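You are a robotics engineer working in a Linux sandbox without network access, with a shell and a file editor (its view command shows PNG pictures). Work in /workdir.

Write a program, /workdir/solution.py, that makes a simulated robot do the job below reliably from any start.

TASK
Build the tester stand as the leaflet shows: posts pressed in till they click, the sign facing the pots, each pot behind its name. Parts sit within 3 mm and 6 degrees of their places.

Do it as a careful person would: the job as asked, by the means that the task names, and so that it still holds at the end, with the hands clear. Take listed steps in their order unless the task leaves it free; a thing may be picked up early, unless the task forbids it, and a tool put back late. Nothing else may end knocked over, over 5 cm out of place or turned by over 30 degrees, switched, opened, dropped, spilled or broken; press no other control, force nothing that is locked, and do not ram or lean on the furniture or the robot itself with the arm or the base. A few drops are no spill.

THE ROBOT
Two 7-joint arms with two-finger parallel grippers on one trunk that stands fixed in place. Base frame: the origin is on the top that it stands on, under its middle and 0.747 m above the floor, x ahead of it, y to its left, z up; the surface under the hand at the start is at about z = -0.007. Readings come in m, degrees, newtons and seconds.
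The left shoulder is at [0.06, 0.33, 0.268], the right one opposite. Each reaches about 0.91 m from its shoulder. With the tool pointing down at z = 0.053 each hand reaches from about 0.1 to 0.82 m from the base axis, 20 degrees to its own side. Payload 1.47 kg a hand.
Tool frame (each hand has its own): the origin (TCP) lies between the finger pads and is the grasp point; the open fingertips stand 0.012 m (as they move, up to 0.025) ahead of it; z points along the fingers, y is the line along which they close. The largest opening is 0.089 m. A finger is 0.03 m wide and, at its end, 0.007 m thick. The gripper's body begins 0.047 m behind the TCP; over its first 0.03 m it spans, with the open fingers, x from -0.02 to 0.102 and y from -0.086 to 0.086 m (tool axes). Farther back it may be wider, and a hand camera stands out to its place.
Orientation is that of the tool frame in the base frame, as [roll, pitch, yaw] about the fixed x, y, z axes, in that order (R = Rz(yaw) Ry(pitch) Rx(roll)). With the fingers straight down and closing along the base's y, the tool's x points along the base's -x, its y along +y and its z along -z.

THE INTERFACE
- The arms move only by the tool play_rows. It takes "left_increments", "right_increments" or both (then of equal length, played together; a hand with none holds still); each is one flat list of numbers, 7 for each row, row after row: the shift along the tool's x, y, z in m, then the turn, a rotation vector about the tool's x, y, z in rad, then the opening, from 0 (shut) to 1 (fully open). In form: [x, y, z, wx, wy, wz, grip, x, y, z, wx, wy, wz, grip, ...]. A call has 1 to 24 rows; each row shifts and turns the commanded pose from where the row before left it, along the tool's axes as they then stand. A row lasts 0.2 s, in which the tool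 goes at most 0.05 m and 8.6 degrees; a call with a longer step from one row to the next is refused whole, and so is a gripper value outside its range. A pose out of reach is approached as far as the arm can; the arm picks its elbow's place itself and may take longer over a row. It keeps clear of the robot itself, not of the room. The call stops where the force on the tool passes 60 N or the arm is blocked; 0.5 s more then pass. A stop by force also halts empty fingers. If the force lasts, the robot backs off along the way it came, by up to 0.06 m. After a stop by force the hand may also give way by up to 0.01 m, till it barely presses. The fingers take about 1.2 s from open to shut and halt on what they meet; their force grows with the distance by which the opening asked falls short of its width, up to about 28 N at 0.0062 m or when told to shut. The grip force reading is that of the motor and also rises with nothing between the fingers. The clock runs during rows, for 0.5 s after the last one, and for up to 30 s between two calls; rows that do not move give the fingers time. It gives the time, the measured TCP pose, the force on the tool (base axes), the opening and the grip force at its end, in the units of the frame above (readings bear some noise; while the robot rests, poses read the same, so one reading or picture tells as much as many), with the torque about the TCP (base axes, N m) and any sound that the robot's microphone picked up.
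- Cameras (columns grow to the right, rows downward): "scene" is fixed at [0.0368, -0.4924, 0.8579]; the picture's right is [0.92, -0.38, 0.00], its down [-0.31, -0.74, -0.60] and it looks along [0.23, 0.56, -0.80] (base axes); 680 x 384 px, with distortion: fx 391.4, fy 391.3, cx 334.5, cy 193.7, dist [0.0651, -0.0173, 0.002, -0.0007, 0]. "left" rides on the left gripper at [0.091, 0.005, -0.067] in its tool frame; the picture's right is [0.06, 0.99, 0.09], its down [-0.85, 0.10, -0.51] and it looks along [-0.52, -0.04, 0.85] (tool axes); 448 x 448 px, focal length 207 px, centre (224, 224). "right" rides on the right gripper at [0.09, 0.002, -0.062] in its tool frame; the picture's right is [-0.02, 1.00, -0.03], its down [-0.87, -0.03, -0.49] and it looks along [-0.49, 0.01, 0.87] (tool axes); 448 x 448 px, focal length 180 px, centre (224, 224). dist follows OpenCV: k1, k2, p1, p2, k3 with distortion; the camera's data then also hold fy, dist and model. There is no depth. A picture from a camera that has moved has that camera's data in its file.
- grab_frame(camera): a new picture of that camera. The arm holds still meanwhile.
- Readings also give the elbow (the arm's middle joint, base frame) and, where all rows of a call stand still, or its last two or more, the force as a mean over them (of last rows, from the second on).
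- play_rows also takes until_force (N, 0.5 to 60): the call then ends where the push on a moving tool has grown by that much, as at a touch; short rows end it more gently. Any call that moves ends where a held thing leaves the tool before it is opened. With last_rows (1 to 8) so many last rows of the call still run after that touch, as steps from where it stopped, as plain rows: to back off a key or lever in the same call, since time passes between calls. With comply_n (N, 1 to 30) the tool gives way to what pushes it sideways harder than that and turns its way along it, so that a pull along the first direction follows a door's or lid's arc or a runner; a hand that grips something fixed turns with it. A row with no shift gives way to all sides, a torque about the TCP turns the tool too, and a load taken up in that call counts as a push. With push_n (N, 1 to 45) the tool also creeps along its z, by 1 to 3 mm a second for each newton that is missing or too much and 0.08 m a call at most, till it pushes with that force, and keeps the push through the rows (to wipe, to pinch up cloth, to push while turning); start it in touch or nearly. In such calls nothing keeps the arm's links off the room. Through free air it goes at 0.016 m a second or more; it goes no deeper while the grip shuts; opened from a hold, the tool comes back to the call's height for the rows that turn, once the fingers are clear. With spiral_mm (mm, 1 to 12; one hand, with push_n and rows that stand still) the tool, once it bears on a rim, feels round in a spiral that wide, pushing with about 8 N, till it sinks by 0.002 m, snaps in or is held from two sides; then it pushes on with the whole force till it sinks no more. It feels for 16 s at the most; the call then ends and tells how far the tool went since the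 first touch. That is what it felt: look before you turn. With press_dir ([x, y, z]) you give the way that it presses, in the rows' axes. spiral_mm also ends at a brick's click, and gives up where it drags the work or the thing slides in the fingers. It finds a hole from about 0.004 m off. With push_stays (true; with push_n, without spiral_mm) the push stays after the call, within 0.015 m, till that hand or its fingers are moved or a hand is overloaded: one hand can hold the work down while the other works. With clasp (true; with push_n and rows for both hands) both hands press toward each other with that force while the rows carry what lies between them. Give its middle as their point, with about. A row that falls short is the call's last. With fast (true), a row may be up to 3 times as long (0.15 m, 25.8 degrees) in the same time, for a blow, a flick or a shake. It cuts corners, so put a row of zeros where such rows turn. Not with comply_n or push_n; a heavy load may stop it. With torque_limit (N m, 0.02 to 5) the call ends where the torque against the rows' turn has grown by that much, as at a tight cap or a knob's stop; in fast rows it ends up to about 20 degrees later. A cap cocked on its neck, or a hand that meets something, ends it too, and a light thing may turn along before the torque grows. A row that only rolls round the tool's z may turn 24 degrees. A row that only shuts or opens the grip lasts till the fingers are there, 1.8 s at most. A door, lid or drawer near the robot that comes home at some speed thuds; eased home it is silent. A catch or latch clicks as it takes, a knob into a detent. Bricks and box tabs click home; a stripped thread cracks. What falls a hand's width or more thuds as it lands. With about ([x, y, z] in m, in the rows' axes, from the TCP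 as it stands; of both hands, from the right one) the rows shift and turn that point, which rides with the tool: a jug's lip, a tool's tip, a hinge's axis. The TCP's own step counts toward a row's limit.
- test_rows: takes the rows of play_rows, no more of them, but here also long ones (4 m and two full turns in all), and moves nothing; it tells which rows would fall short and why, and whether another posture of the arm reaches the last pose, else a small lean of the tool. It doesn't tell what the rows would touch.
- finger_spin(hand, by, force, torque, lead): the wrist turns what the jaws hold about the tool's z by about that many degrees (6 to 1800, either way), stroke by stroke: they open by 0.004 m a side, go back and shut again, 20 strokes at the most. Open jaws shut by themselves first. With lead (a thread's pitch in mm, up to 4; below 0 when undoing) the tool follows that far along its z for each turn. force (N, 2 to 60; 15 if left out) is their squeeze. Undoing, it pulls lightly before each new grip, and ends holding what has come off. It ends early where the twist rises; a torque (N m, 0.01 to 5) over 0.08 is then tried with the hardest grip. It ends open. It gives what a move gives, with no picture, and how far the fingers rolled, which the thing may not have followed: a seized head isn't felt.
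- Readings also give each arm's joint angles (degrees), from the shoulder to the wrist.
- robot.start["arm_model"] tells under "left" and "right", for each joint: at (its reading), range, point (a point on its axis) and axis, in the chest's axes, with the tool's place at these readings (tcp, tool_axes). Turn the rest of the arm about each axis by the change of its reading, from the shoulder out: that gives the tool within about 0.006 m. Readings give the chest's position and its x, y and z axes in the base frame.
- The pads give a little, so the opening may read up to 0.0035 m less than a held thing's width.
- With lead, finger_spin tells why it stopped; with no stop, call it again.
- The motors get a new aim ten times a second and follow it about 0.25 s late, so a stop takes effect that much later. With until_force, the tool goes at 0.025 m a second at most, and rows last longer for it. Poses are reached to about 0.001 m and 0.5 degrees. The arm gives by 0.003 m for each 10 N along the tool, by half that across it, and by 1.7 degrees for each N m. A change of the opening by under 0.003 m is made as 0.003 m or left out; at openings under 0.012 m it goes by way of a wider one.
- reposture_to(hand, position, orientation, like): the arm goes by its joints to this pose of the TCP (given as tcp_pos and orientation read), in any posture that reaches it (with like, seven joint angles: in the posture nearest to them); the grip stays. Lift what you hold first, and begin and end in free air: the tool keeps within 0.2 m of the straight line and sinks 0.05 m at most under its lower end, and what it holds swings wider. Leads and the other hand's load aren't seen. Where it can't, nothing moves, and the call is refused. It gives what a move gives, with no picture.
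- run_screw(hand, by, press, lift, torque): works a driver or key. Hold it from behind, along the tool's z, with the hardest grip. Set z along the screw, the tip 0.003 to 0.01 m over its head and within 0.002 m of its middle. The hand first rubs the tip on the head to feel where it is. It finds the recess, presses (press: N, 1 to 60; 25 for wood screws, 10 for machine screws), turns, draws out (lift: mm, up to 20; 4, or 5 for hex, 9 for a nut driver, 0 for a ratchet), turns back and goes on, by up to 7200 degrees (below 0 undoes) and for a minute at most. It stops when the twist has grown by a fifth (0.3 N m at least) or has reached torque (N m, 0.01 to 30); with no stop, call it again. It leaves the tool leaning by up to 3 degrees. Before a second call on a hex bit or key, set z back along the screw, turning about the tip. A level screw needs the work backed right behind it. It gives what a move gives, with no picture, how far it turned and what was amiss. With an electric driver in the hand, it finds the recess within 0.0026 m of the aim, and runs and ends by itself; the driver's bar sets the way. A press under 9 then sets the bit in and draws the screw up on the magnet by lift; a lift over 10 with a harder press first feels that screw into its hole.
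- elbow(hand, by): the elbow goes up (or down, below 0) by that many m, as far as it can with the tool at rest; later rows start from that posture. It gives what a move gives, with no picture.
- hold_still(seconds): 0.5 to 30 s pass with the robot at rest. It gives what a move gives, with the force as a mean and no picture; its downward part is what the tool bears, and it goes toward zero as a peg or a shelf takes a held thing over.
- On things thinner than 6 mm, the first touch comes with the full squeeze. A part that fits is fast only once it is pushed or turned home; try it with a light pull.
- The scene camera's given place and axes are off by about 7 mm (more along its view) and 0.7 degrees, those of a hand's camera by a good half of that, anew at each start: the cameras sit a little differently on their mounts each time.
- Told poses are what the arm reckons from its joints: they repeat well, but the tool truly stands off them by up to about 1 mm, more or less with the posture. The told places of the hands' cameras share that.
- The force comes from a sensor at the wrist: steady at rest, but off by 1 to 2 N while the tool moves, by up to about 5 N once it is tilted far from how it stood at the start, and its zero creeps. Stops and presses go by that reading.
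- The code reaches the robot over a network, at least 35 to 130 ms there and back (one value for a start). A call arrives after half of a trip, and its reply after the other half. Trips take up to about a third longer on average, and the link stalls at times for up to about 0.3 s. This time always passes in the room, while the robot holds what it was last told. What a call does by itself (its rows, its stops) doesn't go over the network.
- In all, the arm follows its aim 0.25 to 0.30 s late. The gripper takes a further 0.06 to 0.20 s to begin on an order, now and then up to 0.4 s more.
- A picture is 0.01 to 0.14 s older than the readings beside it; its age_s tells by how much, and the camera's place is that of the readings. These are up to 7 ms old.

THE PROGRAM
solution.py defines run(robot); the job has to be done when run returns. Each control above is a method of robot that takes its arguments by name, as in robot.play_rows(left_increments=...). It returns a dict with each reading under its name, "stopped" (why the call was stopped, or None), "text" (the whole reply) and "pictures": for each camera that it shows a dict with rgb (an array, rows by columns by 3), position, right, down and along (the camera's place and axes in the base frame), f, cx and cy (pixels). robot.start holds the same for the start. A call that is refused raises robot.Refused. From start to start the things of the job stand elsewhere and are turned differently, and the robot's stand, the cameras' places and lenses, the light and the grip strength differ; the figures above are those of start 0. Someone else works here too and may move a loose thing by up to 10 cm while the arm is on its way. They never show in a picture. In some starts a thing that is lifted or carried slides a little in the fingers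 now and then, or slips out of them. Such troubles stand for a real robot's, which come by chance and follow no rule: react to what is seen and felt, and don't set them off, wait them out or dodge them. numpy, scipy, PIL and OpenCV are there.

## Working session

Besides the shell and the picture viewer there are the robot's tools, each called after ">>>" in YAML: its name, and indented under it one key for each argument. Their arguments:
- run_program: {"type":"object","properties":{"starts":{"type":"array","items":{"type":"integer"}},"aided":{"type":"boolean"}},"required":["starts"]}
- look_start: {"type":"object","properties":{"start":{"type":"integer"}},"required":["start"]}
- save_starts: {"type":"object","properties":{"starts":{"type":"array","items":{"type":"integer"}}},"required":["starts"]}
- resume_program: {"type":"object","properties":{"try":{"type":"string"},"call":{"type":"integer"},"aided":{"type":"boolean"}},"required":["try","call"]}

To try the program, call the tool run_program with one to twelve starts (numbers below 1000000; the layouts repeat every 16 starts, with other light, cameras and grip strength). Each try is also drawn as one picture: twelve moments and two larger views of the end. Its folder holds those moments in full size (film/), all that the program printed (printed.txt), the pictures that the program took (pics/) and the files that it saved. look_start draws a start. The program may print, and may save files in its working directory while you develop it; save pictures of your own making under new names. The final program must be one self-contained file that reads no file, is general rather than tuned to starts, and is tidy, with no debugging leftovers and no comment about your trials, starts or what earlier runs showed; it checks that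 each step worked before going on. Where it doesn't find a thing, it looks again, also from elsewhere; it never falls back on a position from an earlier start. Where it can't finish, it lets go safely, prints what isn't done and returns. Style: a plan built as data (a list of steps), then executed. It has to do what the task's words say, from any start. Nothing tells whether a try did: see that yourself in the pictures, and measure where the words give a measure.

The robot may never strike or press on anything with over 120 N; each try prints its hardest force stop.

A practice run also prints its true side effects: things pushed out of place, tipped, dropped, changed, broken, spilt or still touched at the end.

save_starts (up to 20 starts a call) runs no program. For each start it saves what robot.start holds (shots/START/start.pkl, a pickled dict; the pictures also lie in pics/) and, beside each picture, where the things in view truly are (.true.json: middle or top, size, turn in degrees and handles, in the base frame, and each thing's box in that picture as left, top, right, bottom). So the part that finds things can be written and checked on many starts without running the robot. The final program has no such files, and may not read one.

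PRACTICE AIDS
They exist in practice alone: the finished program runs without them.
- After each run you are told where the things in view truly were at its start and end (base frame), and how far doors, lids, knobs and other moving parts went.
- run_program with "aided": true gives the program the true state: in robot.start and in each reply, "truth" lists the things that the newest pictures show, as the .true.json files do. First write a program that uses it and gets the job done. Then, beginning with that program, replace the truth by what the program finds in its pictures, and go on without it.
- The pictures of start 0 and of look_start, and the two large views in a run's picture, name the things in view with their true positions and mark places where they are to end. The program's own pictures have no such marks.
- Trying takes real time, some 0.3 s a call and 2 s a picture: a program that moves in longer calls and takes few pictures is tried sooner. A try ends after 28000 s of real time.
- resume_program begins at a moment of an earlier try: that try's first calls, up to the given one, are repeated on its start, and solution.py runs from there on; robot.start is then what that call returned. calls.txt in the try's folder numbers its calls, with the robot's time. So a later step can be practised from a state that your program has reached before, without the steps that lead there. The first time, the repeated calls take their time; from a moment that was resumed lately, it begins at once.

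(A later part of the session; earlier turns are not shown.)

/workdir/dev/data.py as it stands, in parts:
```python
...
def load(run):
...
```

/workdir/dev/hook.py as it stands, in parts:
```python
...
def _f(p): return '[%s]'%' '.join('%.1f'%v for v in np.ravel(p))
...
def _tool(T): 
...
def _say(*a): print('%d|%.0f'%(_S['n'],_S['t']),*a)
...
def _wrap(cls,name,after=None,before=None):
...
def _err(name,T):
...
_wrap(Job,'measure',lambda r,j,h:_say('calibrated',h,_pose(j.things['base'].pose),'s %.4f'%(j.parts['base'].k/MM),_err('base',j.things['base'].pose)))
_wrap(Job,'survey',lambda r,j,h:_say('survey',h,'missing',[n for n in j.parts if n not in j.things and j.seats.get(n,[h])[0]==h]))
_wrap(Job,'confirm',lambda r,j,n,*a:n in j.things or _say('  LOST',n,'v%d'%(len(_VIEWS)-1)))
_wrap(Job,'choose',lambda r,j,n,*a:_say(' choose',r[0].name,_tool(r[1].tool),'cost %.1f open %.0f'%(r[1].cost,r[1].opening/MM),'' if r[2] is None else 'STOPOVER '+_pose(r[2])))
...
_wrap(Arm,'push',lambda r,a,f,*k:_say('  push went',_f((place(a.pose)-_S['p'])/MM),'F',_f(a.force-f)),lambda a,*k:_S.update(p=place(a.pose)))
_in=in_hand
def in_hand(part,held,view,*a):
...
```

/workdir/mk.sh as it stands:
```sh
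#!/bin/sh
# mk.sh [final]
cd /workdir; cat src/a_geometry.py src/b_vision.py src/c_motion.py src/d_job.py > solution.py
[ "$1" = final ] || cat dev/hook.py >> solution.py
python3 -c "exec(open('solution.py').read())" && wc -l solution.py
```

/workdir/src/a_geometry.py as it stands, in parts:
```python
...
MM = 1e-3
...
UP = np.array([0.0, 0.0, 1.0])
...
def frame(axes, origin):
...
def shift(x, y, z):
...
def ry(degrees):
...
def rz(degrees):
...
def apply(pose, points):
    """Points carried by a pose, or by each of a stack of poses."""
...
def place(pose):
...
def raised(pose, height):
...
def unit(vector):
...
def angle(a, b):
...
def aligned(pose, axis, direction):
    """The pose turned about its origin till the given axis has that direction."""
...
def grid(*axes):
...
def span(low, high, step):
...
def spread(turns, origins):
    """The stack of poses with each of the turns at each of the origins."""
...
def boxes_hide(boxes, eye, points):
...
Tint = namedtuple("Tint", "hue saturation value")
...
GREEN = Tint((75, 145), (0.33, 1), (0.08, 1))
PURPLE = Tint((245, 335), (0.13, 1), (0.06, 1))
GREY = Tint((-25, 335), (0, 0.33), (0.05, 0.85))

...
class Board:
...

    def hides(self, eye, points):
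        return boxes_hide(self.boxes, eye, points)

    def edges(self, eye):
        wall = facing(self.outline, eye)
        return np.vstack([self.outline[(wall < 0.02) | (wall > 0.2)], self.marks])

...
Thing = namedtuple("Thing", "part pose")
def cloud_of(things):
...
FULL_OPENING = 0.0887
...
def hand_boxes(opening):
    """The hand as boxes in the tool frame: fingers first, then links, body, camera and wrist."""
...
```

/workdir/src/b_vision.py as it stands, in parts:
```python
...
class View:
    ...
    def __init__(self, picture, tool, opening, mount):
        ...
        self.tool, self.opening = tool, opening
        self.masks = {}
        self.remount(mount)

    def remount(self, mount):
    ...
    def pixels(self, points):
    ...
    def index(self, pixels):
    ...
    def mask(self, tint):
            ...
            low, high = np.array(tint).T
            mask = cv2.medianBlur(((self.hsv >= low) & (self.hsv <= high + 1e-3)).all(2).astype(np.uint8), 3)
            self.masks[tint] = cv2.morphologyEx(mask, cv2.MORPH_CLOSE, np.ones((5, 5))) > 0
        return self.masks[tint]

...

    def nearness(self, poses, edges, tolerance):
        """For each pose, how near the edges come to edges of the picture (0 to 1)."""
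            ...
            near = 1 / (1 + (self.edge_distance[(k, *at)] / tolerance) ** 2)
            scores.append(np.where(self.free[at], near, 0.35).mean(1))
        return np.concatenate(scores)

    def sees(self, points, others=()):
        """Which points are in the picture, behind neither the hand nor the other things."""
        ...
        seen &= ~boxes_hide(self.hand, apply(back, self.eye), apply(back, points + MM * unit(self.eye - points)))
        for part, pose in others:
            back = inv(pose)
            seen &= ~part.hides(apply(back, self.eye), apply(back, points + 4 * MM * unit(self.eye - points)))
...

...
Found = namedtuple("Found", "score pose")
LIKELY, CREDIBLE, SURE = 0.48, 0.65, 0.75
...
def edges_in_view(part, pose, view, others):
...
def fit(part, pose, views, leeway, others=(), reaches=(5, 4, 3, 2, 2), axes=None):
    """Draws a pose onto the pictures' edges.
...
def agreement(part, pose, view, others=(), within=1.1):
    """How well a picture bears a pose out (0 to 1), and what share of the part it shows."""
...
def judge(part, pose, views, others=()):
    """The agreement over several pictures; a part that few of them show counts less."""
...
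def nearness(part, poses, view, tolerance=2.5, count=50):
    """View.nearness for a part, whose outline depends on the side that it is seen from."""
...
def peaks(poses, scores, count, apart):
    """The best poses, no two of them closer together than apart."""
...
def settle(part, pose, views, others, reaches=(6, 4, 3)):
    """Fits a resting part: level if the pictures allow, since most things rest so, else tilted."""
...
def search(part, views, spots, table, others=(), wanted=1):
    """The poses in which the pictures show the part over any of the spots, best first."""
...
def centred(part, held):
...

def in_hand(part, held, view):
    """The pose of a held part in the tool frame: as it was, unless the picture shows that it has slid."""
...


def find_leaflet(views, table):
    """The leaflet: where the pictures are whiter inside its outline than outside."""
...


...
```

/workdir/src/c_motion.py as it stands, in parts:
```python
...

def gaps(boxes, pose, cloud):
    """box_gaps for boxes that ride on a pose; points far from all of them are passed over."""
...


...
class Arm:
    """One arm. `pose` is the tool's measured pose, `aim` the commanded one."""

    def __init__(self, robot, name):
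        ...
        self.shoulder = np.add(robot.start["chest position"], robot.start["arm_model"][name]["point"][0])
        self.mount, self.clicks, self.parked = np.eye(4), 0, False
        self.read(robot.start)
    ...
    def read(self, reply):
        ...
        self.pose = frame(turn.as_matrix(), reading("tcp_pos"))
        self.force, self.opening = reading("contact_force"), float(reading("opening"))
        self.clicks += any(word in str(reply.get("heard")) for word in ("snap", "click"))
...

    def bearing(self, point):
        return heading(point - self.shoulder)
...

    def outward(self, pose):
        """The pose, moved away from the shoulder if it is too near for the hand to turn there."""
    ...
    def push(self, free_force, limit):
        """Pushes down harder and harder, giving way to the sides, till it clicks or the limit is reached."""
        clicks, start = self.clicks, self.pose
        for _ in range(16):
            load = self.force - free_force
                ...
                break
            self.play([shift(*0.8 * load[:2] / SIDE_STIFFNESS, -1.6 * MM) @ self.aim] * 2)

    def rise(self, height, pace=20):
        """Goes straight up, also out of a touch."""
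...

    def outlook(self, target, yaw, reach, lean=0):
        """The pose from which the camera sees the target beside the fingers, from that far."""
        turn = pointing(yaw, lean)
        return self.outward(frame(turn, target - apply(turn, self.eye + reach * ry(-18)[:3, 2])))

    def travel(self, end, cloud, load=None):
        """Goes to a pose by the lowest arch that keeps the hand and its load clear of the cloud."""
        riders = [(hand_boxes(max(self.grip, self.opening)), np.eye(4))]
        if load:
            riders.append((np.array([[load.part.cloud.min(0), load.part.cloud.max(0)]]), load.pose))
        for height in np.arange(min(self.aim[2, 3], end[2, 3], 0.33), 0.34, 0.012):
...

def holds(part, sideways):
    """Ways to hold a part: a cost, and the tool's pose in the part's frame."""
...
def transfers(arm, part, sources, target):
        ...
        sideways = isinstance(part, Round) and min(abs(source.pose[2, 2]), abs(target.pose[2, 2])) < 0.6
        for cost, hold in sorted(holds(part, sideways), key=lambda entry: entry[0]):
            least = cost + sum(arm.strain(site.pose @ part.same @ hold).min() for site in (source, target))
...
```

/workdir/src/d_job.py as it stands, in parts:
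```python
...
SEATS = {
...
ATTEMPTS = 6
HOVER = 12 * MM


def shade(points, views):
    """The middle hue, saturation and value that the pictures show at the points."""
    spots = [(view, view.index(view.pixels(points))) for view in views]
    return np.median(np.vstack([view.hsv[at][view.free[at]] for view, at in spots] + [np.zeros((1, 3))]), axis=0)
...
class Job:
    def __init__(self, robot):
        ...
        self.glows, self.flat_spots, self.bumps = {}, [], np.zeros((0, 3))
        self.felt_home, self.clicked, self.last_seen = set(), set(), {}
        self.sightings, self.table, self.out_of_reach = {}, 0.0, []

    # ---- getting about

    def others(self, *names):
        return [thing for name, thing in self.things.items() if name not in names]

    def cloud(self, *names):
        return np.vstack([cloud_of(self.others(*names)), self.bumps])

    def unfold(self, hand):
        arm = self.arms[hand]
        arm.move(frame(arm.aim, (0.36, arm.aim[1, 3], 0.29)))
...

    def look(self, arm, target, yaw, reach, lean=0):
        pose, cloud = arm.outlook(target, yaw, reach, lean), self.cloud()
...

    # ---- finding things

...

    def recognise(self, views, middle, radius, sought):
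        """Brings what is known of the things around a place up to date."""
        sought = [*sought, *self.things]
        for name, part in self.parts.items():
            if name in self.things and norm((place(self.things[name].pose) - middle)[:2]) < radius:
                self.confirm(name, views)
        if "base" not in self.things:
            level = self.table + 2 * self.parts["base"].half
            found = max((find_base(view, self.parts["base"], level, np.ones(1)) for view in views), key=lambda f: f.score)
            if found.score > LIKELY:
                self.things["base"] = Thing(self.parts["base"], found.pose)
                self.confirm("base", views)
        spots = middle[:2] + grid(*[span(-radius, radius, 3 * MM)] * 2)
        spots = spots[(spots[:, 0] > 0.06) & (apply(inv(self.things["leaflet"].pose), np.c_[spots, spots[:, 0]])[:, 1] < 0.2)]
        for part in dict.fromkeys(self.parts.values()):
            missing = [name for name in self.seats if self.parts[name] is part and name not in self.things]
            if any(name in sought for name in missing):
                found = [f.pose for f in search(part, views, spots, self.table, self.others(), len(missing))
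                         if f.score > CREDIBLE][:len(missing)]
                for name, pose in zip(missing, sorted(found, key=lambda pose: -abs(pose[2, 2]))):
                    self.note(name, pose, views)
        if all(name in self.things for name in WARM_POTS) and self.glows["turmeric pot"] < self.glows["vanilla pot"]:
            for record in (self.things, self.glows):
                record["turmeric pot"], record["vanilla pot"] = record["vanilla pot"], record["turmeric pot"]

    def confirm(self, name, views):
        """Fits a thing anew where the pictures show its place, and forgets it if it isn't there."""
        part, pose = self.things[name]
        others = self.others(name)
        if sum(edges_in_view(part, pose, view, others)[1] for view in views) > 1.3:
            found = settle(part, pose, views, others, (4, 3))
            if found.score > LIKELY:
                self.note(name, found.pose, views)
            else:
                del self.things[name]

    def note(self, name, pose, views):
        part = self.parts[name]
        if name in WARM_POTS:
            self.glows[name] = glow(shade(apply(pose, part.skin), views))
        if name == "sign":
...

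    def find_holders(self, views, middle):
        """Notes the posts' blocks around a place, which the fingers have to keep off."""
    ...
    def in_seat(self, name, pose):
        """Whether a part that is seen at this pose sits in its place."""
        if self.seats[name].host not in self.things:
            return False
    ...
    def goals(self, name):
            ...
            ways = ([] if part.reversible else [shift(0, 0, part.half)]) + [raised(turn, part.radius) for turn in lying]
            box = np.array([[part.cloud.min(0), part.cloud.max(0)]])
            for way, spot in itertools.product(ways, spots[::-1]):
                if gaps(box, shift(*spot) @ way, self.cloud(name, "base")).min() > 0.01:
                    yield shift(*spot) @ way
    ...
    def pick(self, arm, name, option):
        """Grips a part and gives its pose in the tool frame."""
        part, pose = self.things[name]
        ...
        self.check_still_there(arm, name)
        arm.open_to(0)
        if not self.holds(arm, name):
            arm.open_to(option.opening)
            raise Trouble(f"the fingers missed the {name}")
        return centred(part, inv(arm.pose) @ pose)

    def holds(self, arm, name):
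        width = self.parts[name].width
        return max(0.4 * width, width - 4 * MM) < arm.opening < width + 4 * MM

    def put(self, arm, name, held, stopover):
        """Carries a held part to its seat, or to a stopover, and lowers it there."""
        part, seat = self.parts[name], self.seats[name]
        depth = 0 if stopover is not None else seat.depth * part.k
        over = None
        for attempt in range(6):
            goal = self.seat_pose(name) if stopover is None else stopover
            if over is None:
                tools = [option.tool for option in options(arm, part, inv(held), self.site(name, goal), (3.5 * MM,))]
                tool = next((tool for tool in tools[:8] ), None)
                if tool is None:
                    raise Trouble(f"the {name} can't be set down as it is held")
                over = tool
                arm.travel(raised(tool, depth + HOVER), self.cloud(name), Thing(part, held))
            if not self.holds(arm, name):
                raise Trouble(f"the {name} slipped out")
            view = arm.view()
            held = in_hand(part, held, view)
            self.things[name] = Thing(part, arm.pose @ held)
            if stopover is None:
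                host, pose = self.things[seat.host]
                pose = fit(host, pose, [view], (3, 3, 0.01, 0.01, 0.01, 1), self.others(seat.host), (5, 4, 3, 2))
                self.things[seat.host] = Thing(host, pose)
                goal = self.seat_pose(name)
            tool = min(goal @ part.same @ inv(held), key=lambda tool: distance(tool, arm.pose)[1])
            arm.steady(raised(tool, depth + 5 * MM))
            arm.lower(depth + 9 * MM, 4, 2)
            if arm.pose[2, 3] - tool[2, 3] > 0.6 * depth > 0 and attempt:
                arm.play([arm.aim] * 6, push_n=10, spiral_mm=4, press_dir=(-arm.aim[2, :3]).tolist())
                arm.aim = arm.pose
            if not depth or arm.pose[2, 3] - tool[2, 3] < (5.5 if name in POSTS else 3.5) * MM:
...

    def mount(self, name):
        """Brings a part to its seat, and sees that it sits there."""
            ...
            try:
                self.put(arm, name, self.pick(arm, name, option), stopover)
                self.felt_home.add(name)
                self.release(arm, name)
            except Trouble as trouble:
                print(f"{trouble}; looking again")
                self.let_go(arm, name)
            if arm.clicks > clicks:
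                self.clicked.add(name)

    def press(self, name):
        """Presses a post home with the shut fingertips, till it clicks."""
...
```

View /workdir/v/a.png

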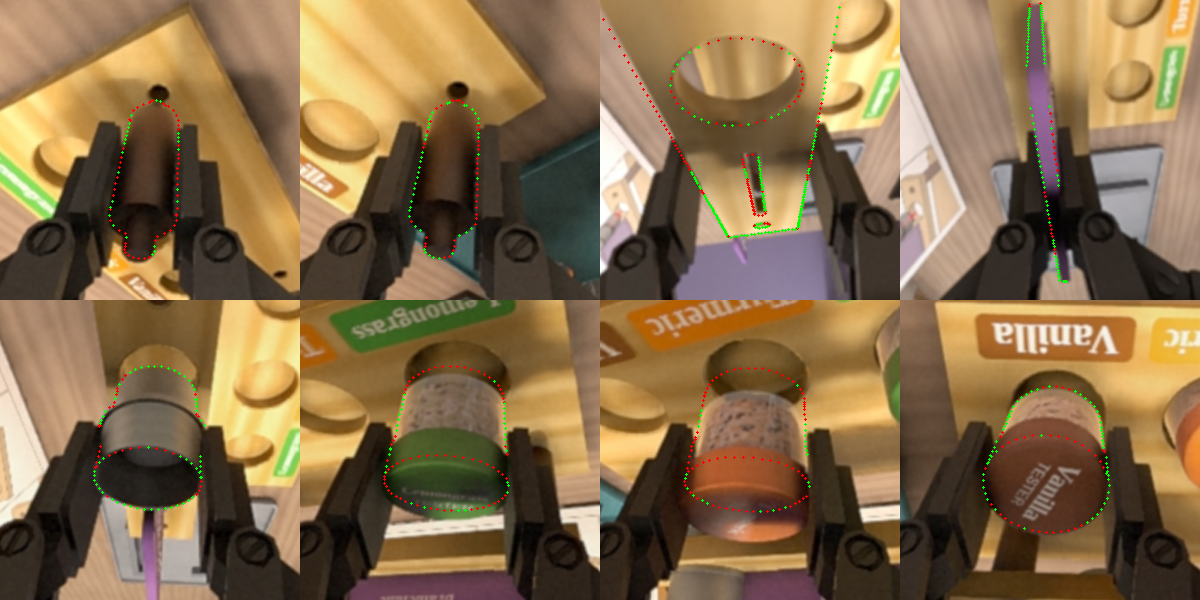

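```bash
cd /workdir && export OPENBLAS_NUM_THREADS=1
python3 - <<'EOF'
p='src/a_geometry.py'; s=open(p).read()
s=s.replace("PURPLE = Tint((245, 335)","PURPLE = Tint((245, 370)").replace("GREY = Tint((-25, 335)","GREY = Tint((0, 360)")
s+='''
class Hand(Board):
    """A hand as the other one sees it and has to keep clear of it."""

    def __init__(self, opening):
        self.boxes = hand_boxes(opening) + np.array([[-MM], [MM]])
        self.cloud = np.vstack([grid(*[span(low, high, 0.02) for low, high in box.T]) for box in self.boxes])

'''
s=s.replace("class Hand(Board):","class Hand:").rstrip()+'''

    def hides(self, eye, points):
        return boxes_hide(self.boxes, eye, points)

'''
open(p,'w').write(s)

p='src/b_vision.py'; s=open(p).read()
if not s.startswith('\n'): s='\n'+s
s=s.replace('''            mask = cv2.medianBlur(((self.hsv >= low) & (self.hsv <= high + 1e-3)).all(2).astype(np.uint8), 3)
''','''            mask = cv2.medianBlur(((self.hsv - low) % 360 <= high - low + 1e-3).all(2).astype(np.uint8), 3)
''')
s=s.replace("def nearness(self, poses, edges, tolerance):","def nearness(self, poses, edges, tolerance, before_hand=False):")
s=s.replace("np.where(self.free[at], near, 0.35)","np.where((self.inside if before_hand else self.free)[at], near, 0.35)")
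s=s.replace("        self.masks = {}\n","        self.masks, self.screens = {}, []\n").replace("        for part, pose in others:\n            back","        for part, pose in (*others, *self.screens):\n            back")
a=s.index('def in_hand('); b=s.index('def find_leaflet')
s=s[:a]+'''def fit_held(part, tool, held, views, leeway):
    """Fits a held part, which can only slide and turn along the pads; gives its pose in the tool frame."""
    pose = fit(part, tool @ held, views, (leeway, 0.3, leeway, 0.2, 1.5 * leeway, 0.2), (), (3, 3, 2, 2), tool)
    return Found(judge(part, pose, views).score, inv(tool) @ pose)


def find_held(part, tool, held, views):
    """Like fit_held, for a part that may have slid far."""
    pad = shift(0, 0, 0.01)
    slides = spread([pad @ ry(a) @ inv(pad) for a in range(-24, 25, 3)], grid(span(-16, 16, 1.6), [0], span(-16, 16, 1.6)) * MM)
    scores = -2 * norm(place(slides), axis=1) - 0.1 * abs(slides[:, 0, 2])
    for view in views:
        edges = edges_in_view(part, tool @ held, view, ())[0]
        if len(edges) > 10:
            scores += view.nearness(tool @ slides @ held, edges[::1 + len(edges) // 120], 2.5, True)
    finds = [fit_held(part, tool, pose, views, 2) for pose in [held, *peaks(slides @ held, scores, 6, 3 * MM)]]
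    return max(finds, key=lambda f: f.score - 2 * norm(place(f.pose) - place(held)))


'''+s[b:]
open(p,'w').write(s)

p='src/c_motion.py'; s=open(p).read()
s=s.replace("self.mount, self.clicks, self.parked = np.eye(4), 0, False","self.mount, self.clicks, self.parked, self.load = np.eye(4), 0, False, None")
s=s.replace('''`aim` the commanded one."""''','''`aim` the commanded one, `load` what it holds."""''')
s=s.replace('''    def outlook(self, target, yaw, reach, lean=0):
        """The pose from which the camera sees the target beside the fingers, from that far."""''','''    def outlook(self, target, yaw, reach, lean, ahead):
        """The pose from which the camera sees the target from that far, so many degrees toward the fingers."""''').replace("ry(-18)[:3, 2]","ry(-ahead)[:3, 2]")
s=s.replace("def travel(self, end, cloud, load=None):","def travel(self, end, cloud):").replace('''        if load:
            riders.append((np.array([[load.part.cloud.min(0), load.part.cloud.max(0)]]), load.pose))''','''        if self.load:
            riders.append((bounds(self.load.part), self.load.pose))''')
s=s.replace('''def gaps(''','''def bounds(part):
    return np.array([[part.cloud.min(0), part.cloud.max(0)]])


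def gaps(''')
s=s.replace('''            self.play([shift(*0.8 * load[:2] / SIDE_STIFFNESS, -1.6 * MM) @ self.aim] * 2)''','''            aside = place(start) - place(self.pose) + load / SIDE_STIFFNESS
            self.play([shift(*aside[:2], -1.8 * MM) @ self.aim] * 2)''').replace("giving way to the sides, till","taking up the arm's sideways give, till").replace("for _ in range(16):","for _ in range(22):")
s=s.replace('''    def outward(''','''    def outline(self):
        """Points on the hand and the forearm as they stand."""
        wrist = apply(self.pose, (0, 0, -TOOL_LENGTH))
        forearm = wrist + span(0, 1, 0.06)[:, None, None] * (self.elbow - wrist) + 0.05 * grid(*[(-1, 1)] * 3)
        return np.vstack([apply(self.pose, Hand(self.opening).cloud), forearm.reshape(-1, 3)])

    def outward(''')
s=s.replace('''        self.force, self.opening = reading("contact_force"), float(reading("opening"))''','''        self.force, self.elbow, self.opening = reading("contact_force"), reading("elbow"), float(reading("opening"))''')
s=s.replace('''    def bearing(''','''    def holds(self, part):
        return self.grip == 0 and max(0.4 * part.width, part.width - 4 * MM) < self.opening < part.width + 5 * MM

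    def bearing(''')
s=s.replace("def holds(part, sideways)","def ways_to_hold(part, sideways)").replace("sorted(holds(part","sorted(ways_to_hold(part")
open(p,'w').write(s)

p='src/d_job.py'; s=open(p).read()
s=s.replace("self.felt_home, self.clicked, self.last_seen = set(), set(), {}","self.lost, self.felt_home, self.clicked = set(SEATS), set(), set()")
a=s.index("    def others("); b=s.index("    def unfold(")
s=s[:a]+'''    def others(self, *names):
        return [thing for name, thing in self.things.items() if name not in (*names, *self.lost)]

    def cloud(self, *names):
        """Points on all but the named things; one that is lost still counts where it was."""
        return np.vstack([cloud_of(thing for name, thing in self.things.items() if name not in names), self.bumps])

'''+s[b:]
a=s.index("    def look("); b=s.index("    # ---- finding things")
s=s[:a]+'''    def look(self, arm, target, yaw, reach, lean=0, ahead=18):
        pose, cloud = arm.outlook(target, yaw, reach, lean, ahead), self.cloud()
        clearance = 0.07 if arm.load else 0
        while gaps(hand_boxes(FULL_OPENING), pose, cloud).min() < 0.025 or pose[2, 3] < self.table + 0.125:
            pose = raised(pose, 0.01)
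        arm.travel(raised(pose, clearance), cloud)
        if not arm.load:
            arm.open_to(FULL_OPENING)
        return arm.view()

    def look_around(self, arm, target, reach, turn=0):
        """Three pictures of a place, from three sides."""
        rolls = sorted((turn - 100, turn, turn + 100), reverse=bool(arm.posture(arm.aim).roll > 0))
        return [self.look(arm, target, arm.bearing(target) + 180 + arm.side * roll, reach, 0, 28 if reach < 0.25 else 22)
                for roll in rolls]

'''+s[b:]
a=s.index("    def recognise("); b=s.index("    def find_holders(")
s=s[:a]+'''    def recognise(self, views, middle, radius, sought):
        """Brings what is known of the things around a place up to date."""
        sought = {*sought, *(set(self.things) - self.lost)}
        for name in self.parts:
            if name not in self.lost and norm((place(self.things[name].pose) - middle)[:2]) < radius:
                self.confirm(name, views)
        if "base" in self.lost:
            base = self.parts["base"]
            found = max((find_base(view, base, self.table + 2 * base.half, np.ones(1)) for view in views),
                        key=lambda f: f.score)
            if found.score > LIKELY:
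                self.note("base", settle(base, found.pose, views, self.others()).pose, views)
        spots = middle[:2] + grid(*[span(-radius, radius, 3 * MM)] * 2)
        spots = spots[spots[:, 0] > 0.06]
        for part in dict.fromkeys(self.parts.values()):
            missing = [name for name in self.seats if self.parts[name] is part and name in self.lost]
            if sought.intersection(missing):
                found = [f.pose for f in search(part, views, spots, self.table, self.others(), len(missing))
                         if f.score > CREDIBLE][:len(missing)]
                for name, pose in zip(missing, sorted(found, key=lambda pose: -abs(pose[2, 2]))):
                    self.note(name, pose, views)
        if self.lost.isdisjoint(WARM_POTS) and self.glows["turmeric pot"] < self.glows["vanilla pot"]:
            for record in (self.things, self.glows):
                record["turmeric pot"], record["vanilla pot"] = record["vanilla pot"], record["turmeric pot"]

    def confirm(self, name, views):
        """Fits a thing anew where the pictures show its place, and counts it as lost if it isn't there."""
        part, pose = self.things[name]
        others = self.others(name)
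        if sum(edges_in_view(part, pose, view, others)[1] for view in views) > 1.3:
            found = settle(part, pose, views, others, (4, 3))
            if found.score > LIKELY:
                self.note(name, found.pose, views)
            else:
                self.lost.add(name)

    def note(self, name, pose, views):
        part = self.parts[name]
        if name in WARM_POTS:
            self.glows[name] = glow(shade(apply(pose, part.skin), views, self.others(name)))
        if name == "sign":
            faces = [((view.eye - place(pose)) @ pose[:3, 1] < 0, lettering(part, pose, view)) for view in views]
            votes = [(share - 0.04) * (1 if front else -1) for front, share in faces if share is not None]
            pose = pose @ rz(180 * (sum(votes) < 0))
        if isinstance(part, (Pot, Cup)) and pose[2, 2] > 0.999 and pose[2, 3] - part.half < self.table + 8 * MM:
            if not self.in_seat(name, pose) and all(norm(spot - place(pose)) > 0.035 for spot in self.flat_spots):
                self.flat_spots.append(place(raised(pose, -part.half)))
        self.things[name] = Thing(part, pose)
        self.lost.discard(name)

    def inspect(self, name, hand=None):
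        """Takes a close look at a thing; if it isn't where it was, looks for it from there outward."""
        near = place(self.things[name if name in self.things else "base"].pose) * (1, 1, 0)
        for count, station in enumerate([near, *sorted(STATIONS, key=lambda station: norm(station - near))]):
            if name not in self.lost:
                middle = place(self.things[name].pose)
                views = self.look_around(self.use(hand or self.hands_for(name, middle)[0]), middle, 0.21)
                self.recognise(views, middle, 0.14, [name])
                if name not in self.lost and norm(place(self.things[name].pose) - middle) < 0.05:
                    return views
            if name in self.lost and hand in (None, *self.hands_for(name, station)):
                arm = self.use(hand or self.hands_for(name, station)[0])
                self.recognise(self.look_around(arm, station, 0.28, 25 * (-1) ** count), station, 0.2, [name])
        raise Trouble(f"the {name} was not found")

'''+s[b:]
s=s.replace('''def shade(points, views):
    """The middle hue, saturation and value that the pictures show at the points."""
    spots = [(view, view.index(view.pixels(points))) for view in views]''','''def shade(points, views, others=()):
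    """The middle hue, saturation and value that the pictures show at the points."""
    spots = [(view, view.index(view.pixels(points[view.sees(points, others)]))) for view in views]''')
s=s.replace("if self.seats[name].host not in self.things:","if self.seats[name].host in self.lost:")
s=s.replace('''            box = np.array([[part.cloud.min(0), part.cloud.max(0)]])\n''','').replace("gaps(box, shift","gaps(bounds(part), shift")
a=s.index("        arm.open_to(0)\n        if not self.holds"); b=s.index("    def mount(")
s=s[:a]+'''        arm.open_to(0)
        if not arm.holds(part):
            arm.open_to(max(option.opening, arm.opening + 6 * MM))
            raise Trouble(f"the fingers missed the {name}")
        arm.load = Thing(part, centred(part, inv(arm.pose) @ pose))
        del self.things[name]
        self.lost.add(name)
        self.held_look = fit_held(part, arm.pose, arm.load.pose, [arm.view()], 0.5).pose

    def side_view(self, arm, host):
        """A picture of what an arm holds from the other hand, tied to the host as the first hand sees it."""
        helper = self.arms["left" if arm.name == "right" else "right"]
        part, hand = arm.load.part, Hand(arm.opening)
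        target = apply(arm.pose, place(arm.load.pose))
        cloud = np.vstack([self.cloud(), arm.outline(), apply(arm.pose @ arm.load.pose, part.cloud)])
        points, rated = apply(arm.load.pose, part.cloud[::5]), []
        for yaw, reach in itertools.product(range(0, 360, 15), (0.24, 0.29, 0.35)):
            pose = helper.outlook(target, yaw, reach, 28, 28)
            eye = apply(inv(arm.pose) @ pose, helper.eye)
            clear = gaps(hand_boxes(FULL_OPENING), pose, np.vstack([cloud, self.columns])).min() > 0.028
            if clear and helper.side * (pose[1, 3] - target[1]) > 0.03:
                merit = 3 * abs(unit(eye)[1]) - 4 * hand.hides(eye, points).mean() - 8 * reach
                rated.append((helper.strain(pose) - merit, pose))
        for cost, pose in sorted(rated, key=lambda entry: entry[0])[:6:2]:
            try:
                if cost < np.inf:
                    helper.travel(pose, cloud)
                    view = helper.view()
                    view.screens = [Thing(hand, arm.pose)]
                    part, known = self.things[host]
                    seen = fit(part, known, [view], (1, 1, 1, 0.01, 0.01, 0.2),
                               [*self.others(host), Thing(arm.load.part, arm.pose @ arm.load.pose)], (3, 2, 2))
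                    view.remount(inv(view.told) @ known @ inv(seen) @ view.camera)
                    return [view]
            except Trouble as trouble:
                print(trouble)
        return []

    def check_hold(self, arm, name, thorough=False):
        """Looks whether the held part has slid, and if so, finds how it sits now."""
        part, held = arm.load
        if not arm.holds(part):
            raise Trouble(f"the {name} slipped out")
        view = arm.view()
        found = find_held(part, arm.pose, self.held_look, [view])
        slid = (distance(found.pose, self.held_look) > 1.5).any()
        slid &= found.score > judge(part, arm.pose @ self.held_look, [view]).score + 0.06
        if slid:
            held = found.pose @ inv(self.held_look) @ held
        if slid or thorough:
            views = self.side_view(arm, self.seats[name].host)
            if views:
                held = find_held(part, arm.pose, held, [view, *views]).pose
            arm.load = Thing(part, centred(part, held))
            self.held_look = fit_held(part, arm.pose, held, [view], 0.5).pose

    def check_host(self, arm, name):
        """Fits the part's host anew from where the hand is; tells whether it is still there."""
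        host, view = self.seats[name].host, arm.view()
        part, pose = self.things[host]
        others = [*self.others(host), Thing(arm.load.part, arm.pose @ arm.load.pose)]
        pose = fit(part, pose, [view], (1, 1, 0.01, 0.01, 0.01, 0.5), others, (5, 4, 3, 2))
        score, share = agreement(part, pose, view, others, 2.1)
        if share > 0.1 and score < 0.45:
            return False
        self.things[host] = Thing(part, pose)
        return True

    def carry(self, arm, name, goal, height):
        """Takes the held part to that height over its goal."""
        part, held = arm.load
        for option in options(arm, part, inv(held), self.site(name, goal), (3.5 * MM,))[:12:3]:
            try:
                arm.travel(raised(option.tool, height), self.cloud())
                if arm.reaches(option.tool):
                    return
            except Trouble:
                if not arm.holds(part):
                    raise
        raise Trouble(f"the {name} can't be set down as it is held")

    def insert(self, arm, name):
        """Carries the held part to its seat and lowers it till it is home."""
        part, seat = self.parts[name], self.seats[name]
        depth = seat.depth * part.k

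        def height():
            return (arm.pose @ arm.load.pose)[2, 3] - self.seat_pose(name)[2, 3]

        self.carry(arm, name, self.seat_pose(name), depth + HOVER)
        for attempt in range(5):
            if not self.check_host(arm, name):
                self.inspect(seat.host, arm.name)
                self.carry(arm, name, self.seat_pose(name), depth + HOVER)
            self.check_hold(arm, name, attempt > 0 or name == "sign")
            tool = level_grip(part, self.seat_pose(name), arm.load.pose, arm.pose)
            arm.steady(raised(tool, depth + 5 * MM))
            arm.lower(depth + 16 * MM, 4, 2)
            if height() > 0.6 * depth and attempt > 1:
                arm.feel_round()
            if height() < 4.5 * MM and arm.holds(part):
                return
            arm.rise(depth + HOVER - height())
        raise Trouble(f"the {name} doesn't go into its place")

    def let_go(self, arm, name):
        """Lowers what the hand holds till it bears on something, opens and backs off upward."""
        if arm.load:
            part = arm.load.part
            if arm.holds(part) and name not in self.felt_home:
                arm.lower(arm.pose[2, 3] - self.table, 4, 3)
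            self.things[name] = Thing(part, arm.pose @ arm.load.pose)
            if arm.holds(part):
                self.lost.discard(name)
            arm.load = None
            arm.open_to(part.width + 7 * MM)
        arm.rise(0.06)

'''+s[b:]
s=s.replace('"""Grips a part and gives its pose in the tool frame."""','"""Grips a part, looking on the way down whether it is still there."""')
s=s.replace('''                self.put(arm, name, self.pick(arm, name, option), stopover)
                self.felt_home.add(name)
                self.release(arm, name)
            except Trouble as trouble:
                print(f"{trouble}; looking again")
                self.let_go(arm, name)
''','''                self.pick(arm, name, option)
                if stopover is None:
                    self.insert(arm, name)
                    self.felt_home.add(name)
                else:
                    self.carry(arm, name, stopover, HOVER)
            except Trouble as trouble:
                print(f"{trouble}; looking again")
            self.let_go(arm, name)
''')
s=s.replace("HOVER = 12 * MM","HOVER = 16 * MM").replace("self.sightings, self.table, self.out_of_reach = {}, 0.0, []","self.sightings, self.table, self.out_of_reach = {}, 0.0, []\n        self.holder = self.held_look = None")
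open(p,'w').write(s)

p='src/c_motion.py'; s=open(p).read()
s=s.replace('''    def rise(''','''    def feel_round(self):
        """Lets a part that bears on a rim feel for its hole."""
        self.play([self.aim] * 6, push_n=10, spiral_mm=4, press_dir=(-self.aim[2, :3]).tolist())
        self.aim = self.pose

    def rise(''')
s+='''
def level_grip(part, goal, held, tool):
    """The tool's pose that has a held part at its goal; for a round part, the one nearest to `tool`."""
    if isinstance(part, Round):
        goal = frame(aligned(tool @ held, 2, goal[:3, 2]), place(goal))
    return goal @ inv(held)

'''
open(p,'w').write(s)

p='dev/hook.py'; s=open(p).read()
a=s.index("_in=in_hand"); b=s.index("PLAN=[")
s=s[:a]+'''_HOLD=[]
def _ch(r,j,arm,name,*a):
    _HOLD.append((name,_S['v'],len(_VIEWS),_S['held'],_S['look'],arm.load.pose,arm.pose))
    _say('  hold v%d+%d'%(_S['v'],len(_VIEWS)-_S['v']-1),_tool(arm.pose),'slid',_f(step_between(_S['held'],arm.load.pose)[:3]/MM),'%.1f'%distance(_S['held'],arm.load.pose)[1],_err(name,arm.pose@arm.load.pose),'mytilt %.1f'%angle((arm.pose@arm.load.pose)[:3,2],UP))
_wrap(Job,'check_hold',_ch,lambda j,arm,*a:_S.update(held=arm.load.pose,look=j.held_look,v=len(_VIEWS)))
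_wrap(Job,'check_host',lambda r,j,arm,n:(not r or distance(_S['host'],j.seat_pose(n))[0]>1) and _say('  host',r,_f((place(j.seat_pose(n))-place(_S['host']))/MM)),lambda j,arm,n:_S.update(host=j.seat_pose(n)))
'''+s[b:]
s=s.replace("n in j.things or _say","n not in j.lost or _say").replace("if n not in j.things and j.seats","if n in j.lost and j.seats")
open(p,'w').write(s)
EOF
./mk.sh; python3 -m pyflakes solution.py 2>&1 | head
```

```text
1640 solution.py
python3.13: No module named pyflakes
```

>>> run_program:
  starts: [13,3]
  aided: true

```text
start 13: the program ran to its end; ended at 623 s after 456 calls; force stops 0; side effects: none; picture: runs/012_start13/film.png
truly, at the start (base frame, m): top shelf middle [0.27, 0.278, 0.015], turned -96.0 degrees; sign middle [0.375, 0.266, 0.037], turned -96.0 degrees; spatula cup middle [0.231, -0.22, 0.02], turned 61.0 degrees; lemongrass tester middle [0.235, -0.335, 0.017], turned -137.0 degrees; turmeric tester middle [0.215, -0.285, 0.017], turned 152.0 degrees; vanilla tester middle [0.304, -0.366, 0.017], turned 29.0 degrees; post middle [0.325, -0.224, 0.037], turned 151.0 degrees; post middle [0.318, -0.285, 0.037], turned -96.0 degrees; tester stand leaflet middle [0.523, -0.022, 0.131], turned -97.0 degrees; ribbon reel middle [0.526, -0.454, 0.007], turned -115.0 degrees; card pack middle [0.598, -0.327, 0.01], turned -99.0 degrees; twine spool middle [0.613, -0.568, 0.037], turned -95.0 degrees; tester pot tray middle [0.261, -0.279, 0.004], turned -96.0 degrees; tester stand base middle [0.266, -0.01, 0.002], turned -96.0 degrees
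truly, at the end (base frame, m): top shelf middle [0.31, -0.015, 0.064], turned -96.0 degrees; sign middle [0.313, 0.014, 0.096], turned -96.0 degrees; spatula cup middle [0.304, -0.064, 0.07], turned -56.0 degrees; lemongrass tester middle [0.249, 0.063, 0.018], turned 59.0 degrees; turmeric tester middle [0.242, -0.008, 0.018], turned -57.0 degrees; vanilla tester middle [0.234, -0.078, 0.018], turned -157.0 degrees; post middle [0.319, 0.075, 0.035], turned 162.0 degrees; post middle [0.299, -0.105, 0.035], turned -61.0 degrees; tester pot tray middle [0.261, -0.279, 0.004], turned -97.0 degrees; tester board tray middle [0.318, 0.273, 0.003], turned -96.0 degrees; ribbon reel middle [0.526, -0.454, 0.007], turned -115.0 degrees; twine spool middle [0.613, -0.568, 0.037], turned -95.0 degrees
ose right [305.8 -366.4 42.4] yaw 169 tilt 16 cost 0.5 open 57 
429|589   lower 45.2 went 45.3 F [0.0 -0.4 -0.5]
432|590  picked open 41.5/41.1
440|598   hold v115+0 [230.8 -78.8 71.5] yaw -16 tilt 16 slid [0.0 0.0 0.0] 0.0 ERR [-0.2 -0.4 -1.2] tyaw -157.0 ttilt 0 mytilt 0.1
443|604   lower 27.4 went 16.8 F [0.2 -0.5 -0.2]
452|616 inspect vanilla pot v118 OFF [-0.9 0.5 -0.1] yaw 10.0 tilt 0.0 q0.80 ERR [-0.5 -0.6 0.2] tyaw -157.0 ttilt 0
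The tester stand is built.
456|623 end, cpu 30 views 119

start 3: the program ran to its end; ended at 662 s after 498 calls; force stops 0; side effects: none; picture: runs/012_start3/film.png
truly, at the start (base frame, m): top shelf middle [0.184, 0.444, 0.01], turned 178.0 degrees; sign middle [0.357, 0.415, 0.04], turned 92.0 degrees; spatula cup middle [0.345, -0.281, 0.021], turned 53.0 degrees; lemongrass tester middle [0.244, -0.178, 0.018], turned 13.0 degrees; turmeric tester middle [0.235, -0.276, 0.018], turned -30.0 degrees; vanilla tester middle [0.248, -0.104, 0.018], turned -105.0 degrees; post middle [0.354, -0.12, 0.04], turned -88.0 degrees; post middle [0.326, -0.201, 0.009], turned -158.0 degrees; tester stand leaflet middle [0.542, 0.119, 0.13], turned -89.0 degrees; tester pot tray middle [0.294, -0.191, 0.003], turned -88.0 degrees; tester stand base middle [0.262, 0.087, 0.001], turned -88.0 degrees; ribbon reel middle [0.585, -0.302, 0.006], turned -82.0 degrees; card pack middle [0.625, -0.172, 0.007], turned -83.0 degrees; twine spool middle [0.68, -0.404, 0.037], turned -123.0 degrees
truly, at the end (base frame, m): top shelf middle [0.311, 0.088, 0.07], turned -88.0 degrees; sign middle [0.31, 0.12, 0.104], turned -88.0 degrees; spatula cup middle [0.313, 0.034, 0.077], turned -39.0 degrees; lemongrass tester middle [0.232, 0.165, 0.019], turned 149.0 degrees; turmeric tester middle [0.236, 0.086, 0.019], turned 125.0 degrees; post middle [0.307, 0.188, 0.037], turned -63.0 degrees; post middle [0.314, -0.012, 0.037], turned 65.0 degrees; tester board tray middle [0.294, 0.413, 0.002], turned -88.0 degrees; mailer bundle middle [0.614, 0.5, 0.074], turned -86.0 degrees; tester pot tray middle [0.293, -0.191, 0.003], turned -88.0 degrees
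66|615  choose right [248.0 -104.5 40.7] yaw -167 tilt 0 cost 0.6 open 61 
473|628   lower 45.2 went 46.4 F [0.5 0.2 -0.2]
476|630  picked open 45.1/45.4
482|638   hold v123+0 [237.1 7.0 70.0] yaw 12 tilt 0 slid [-0.0 0.0 0.0] 0.0 ERR [0.3 -0.0 0.3] tyaw 74.0 ttilt 0 mytilt 0.1
485|643   lower 28.6 went 18.1 F [0.8 -0.1 0.6]
494|655 inspect vanilla pot v126 OFF [-0.7 0.1 -0.1] yaw 60.1 tilt 0.0 q0.84 ERR [-0.2 -0.2 0.4] tyaw 74.0 ttilt 0
The tester stand is built.
498|662 end, cpu 40 views 127
```

```bash
cd /workdir && ls && wc -l src/* dev/*.py && ls -d tries/* 2>/dev/null | tail
```

```text
dev
mk.sh
mont.py
pics
runs
shots
solution.py
src
start0
tt.py
v
   364 src/a_geometry.py
   381 src/b_vision.py
   310 src/c_motion.py
   514 src/d_job.py
    38 dev/c1.py
     9 dev/c2.py
    25 dev/c3.py
    53 dev/c4.py
    10 dev/data.py
     5 dev/dump.py
    20 dev/e1.py
    21 dev/e2.py
    14 dev/e3.py
    26 dev/e4.py
    60 dev/e5.py
    71 dev/hook.py
     1 dev/k13.py
    39 dev/lib0.py
    67 dev/lib1.py
    17 dev/r1.py
    16 dev/r2.py
    45 dev/rp.py
    26 dev/s1.py
  1518 dev/sol_v1.py
    37 dev/t1.py
    12 dev/t2.py
    13 dev/t3.py
    19 dev/t4.py
    28 dev/t5.py
    19 dev/t6.py
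    76 dev/vis1.py
  3854 total
```

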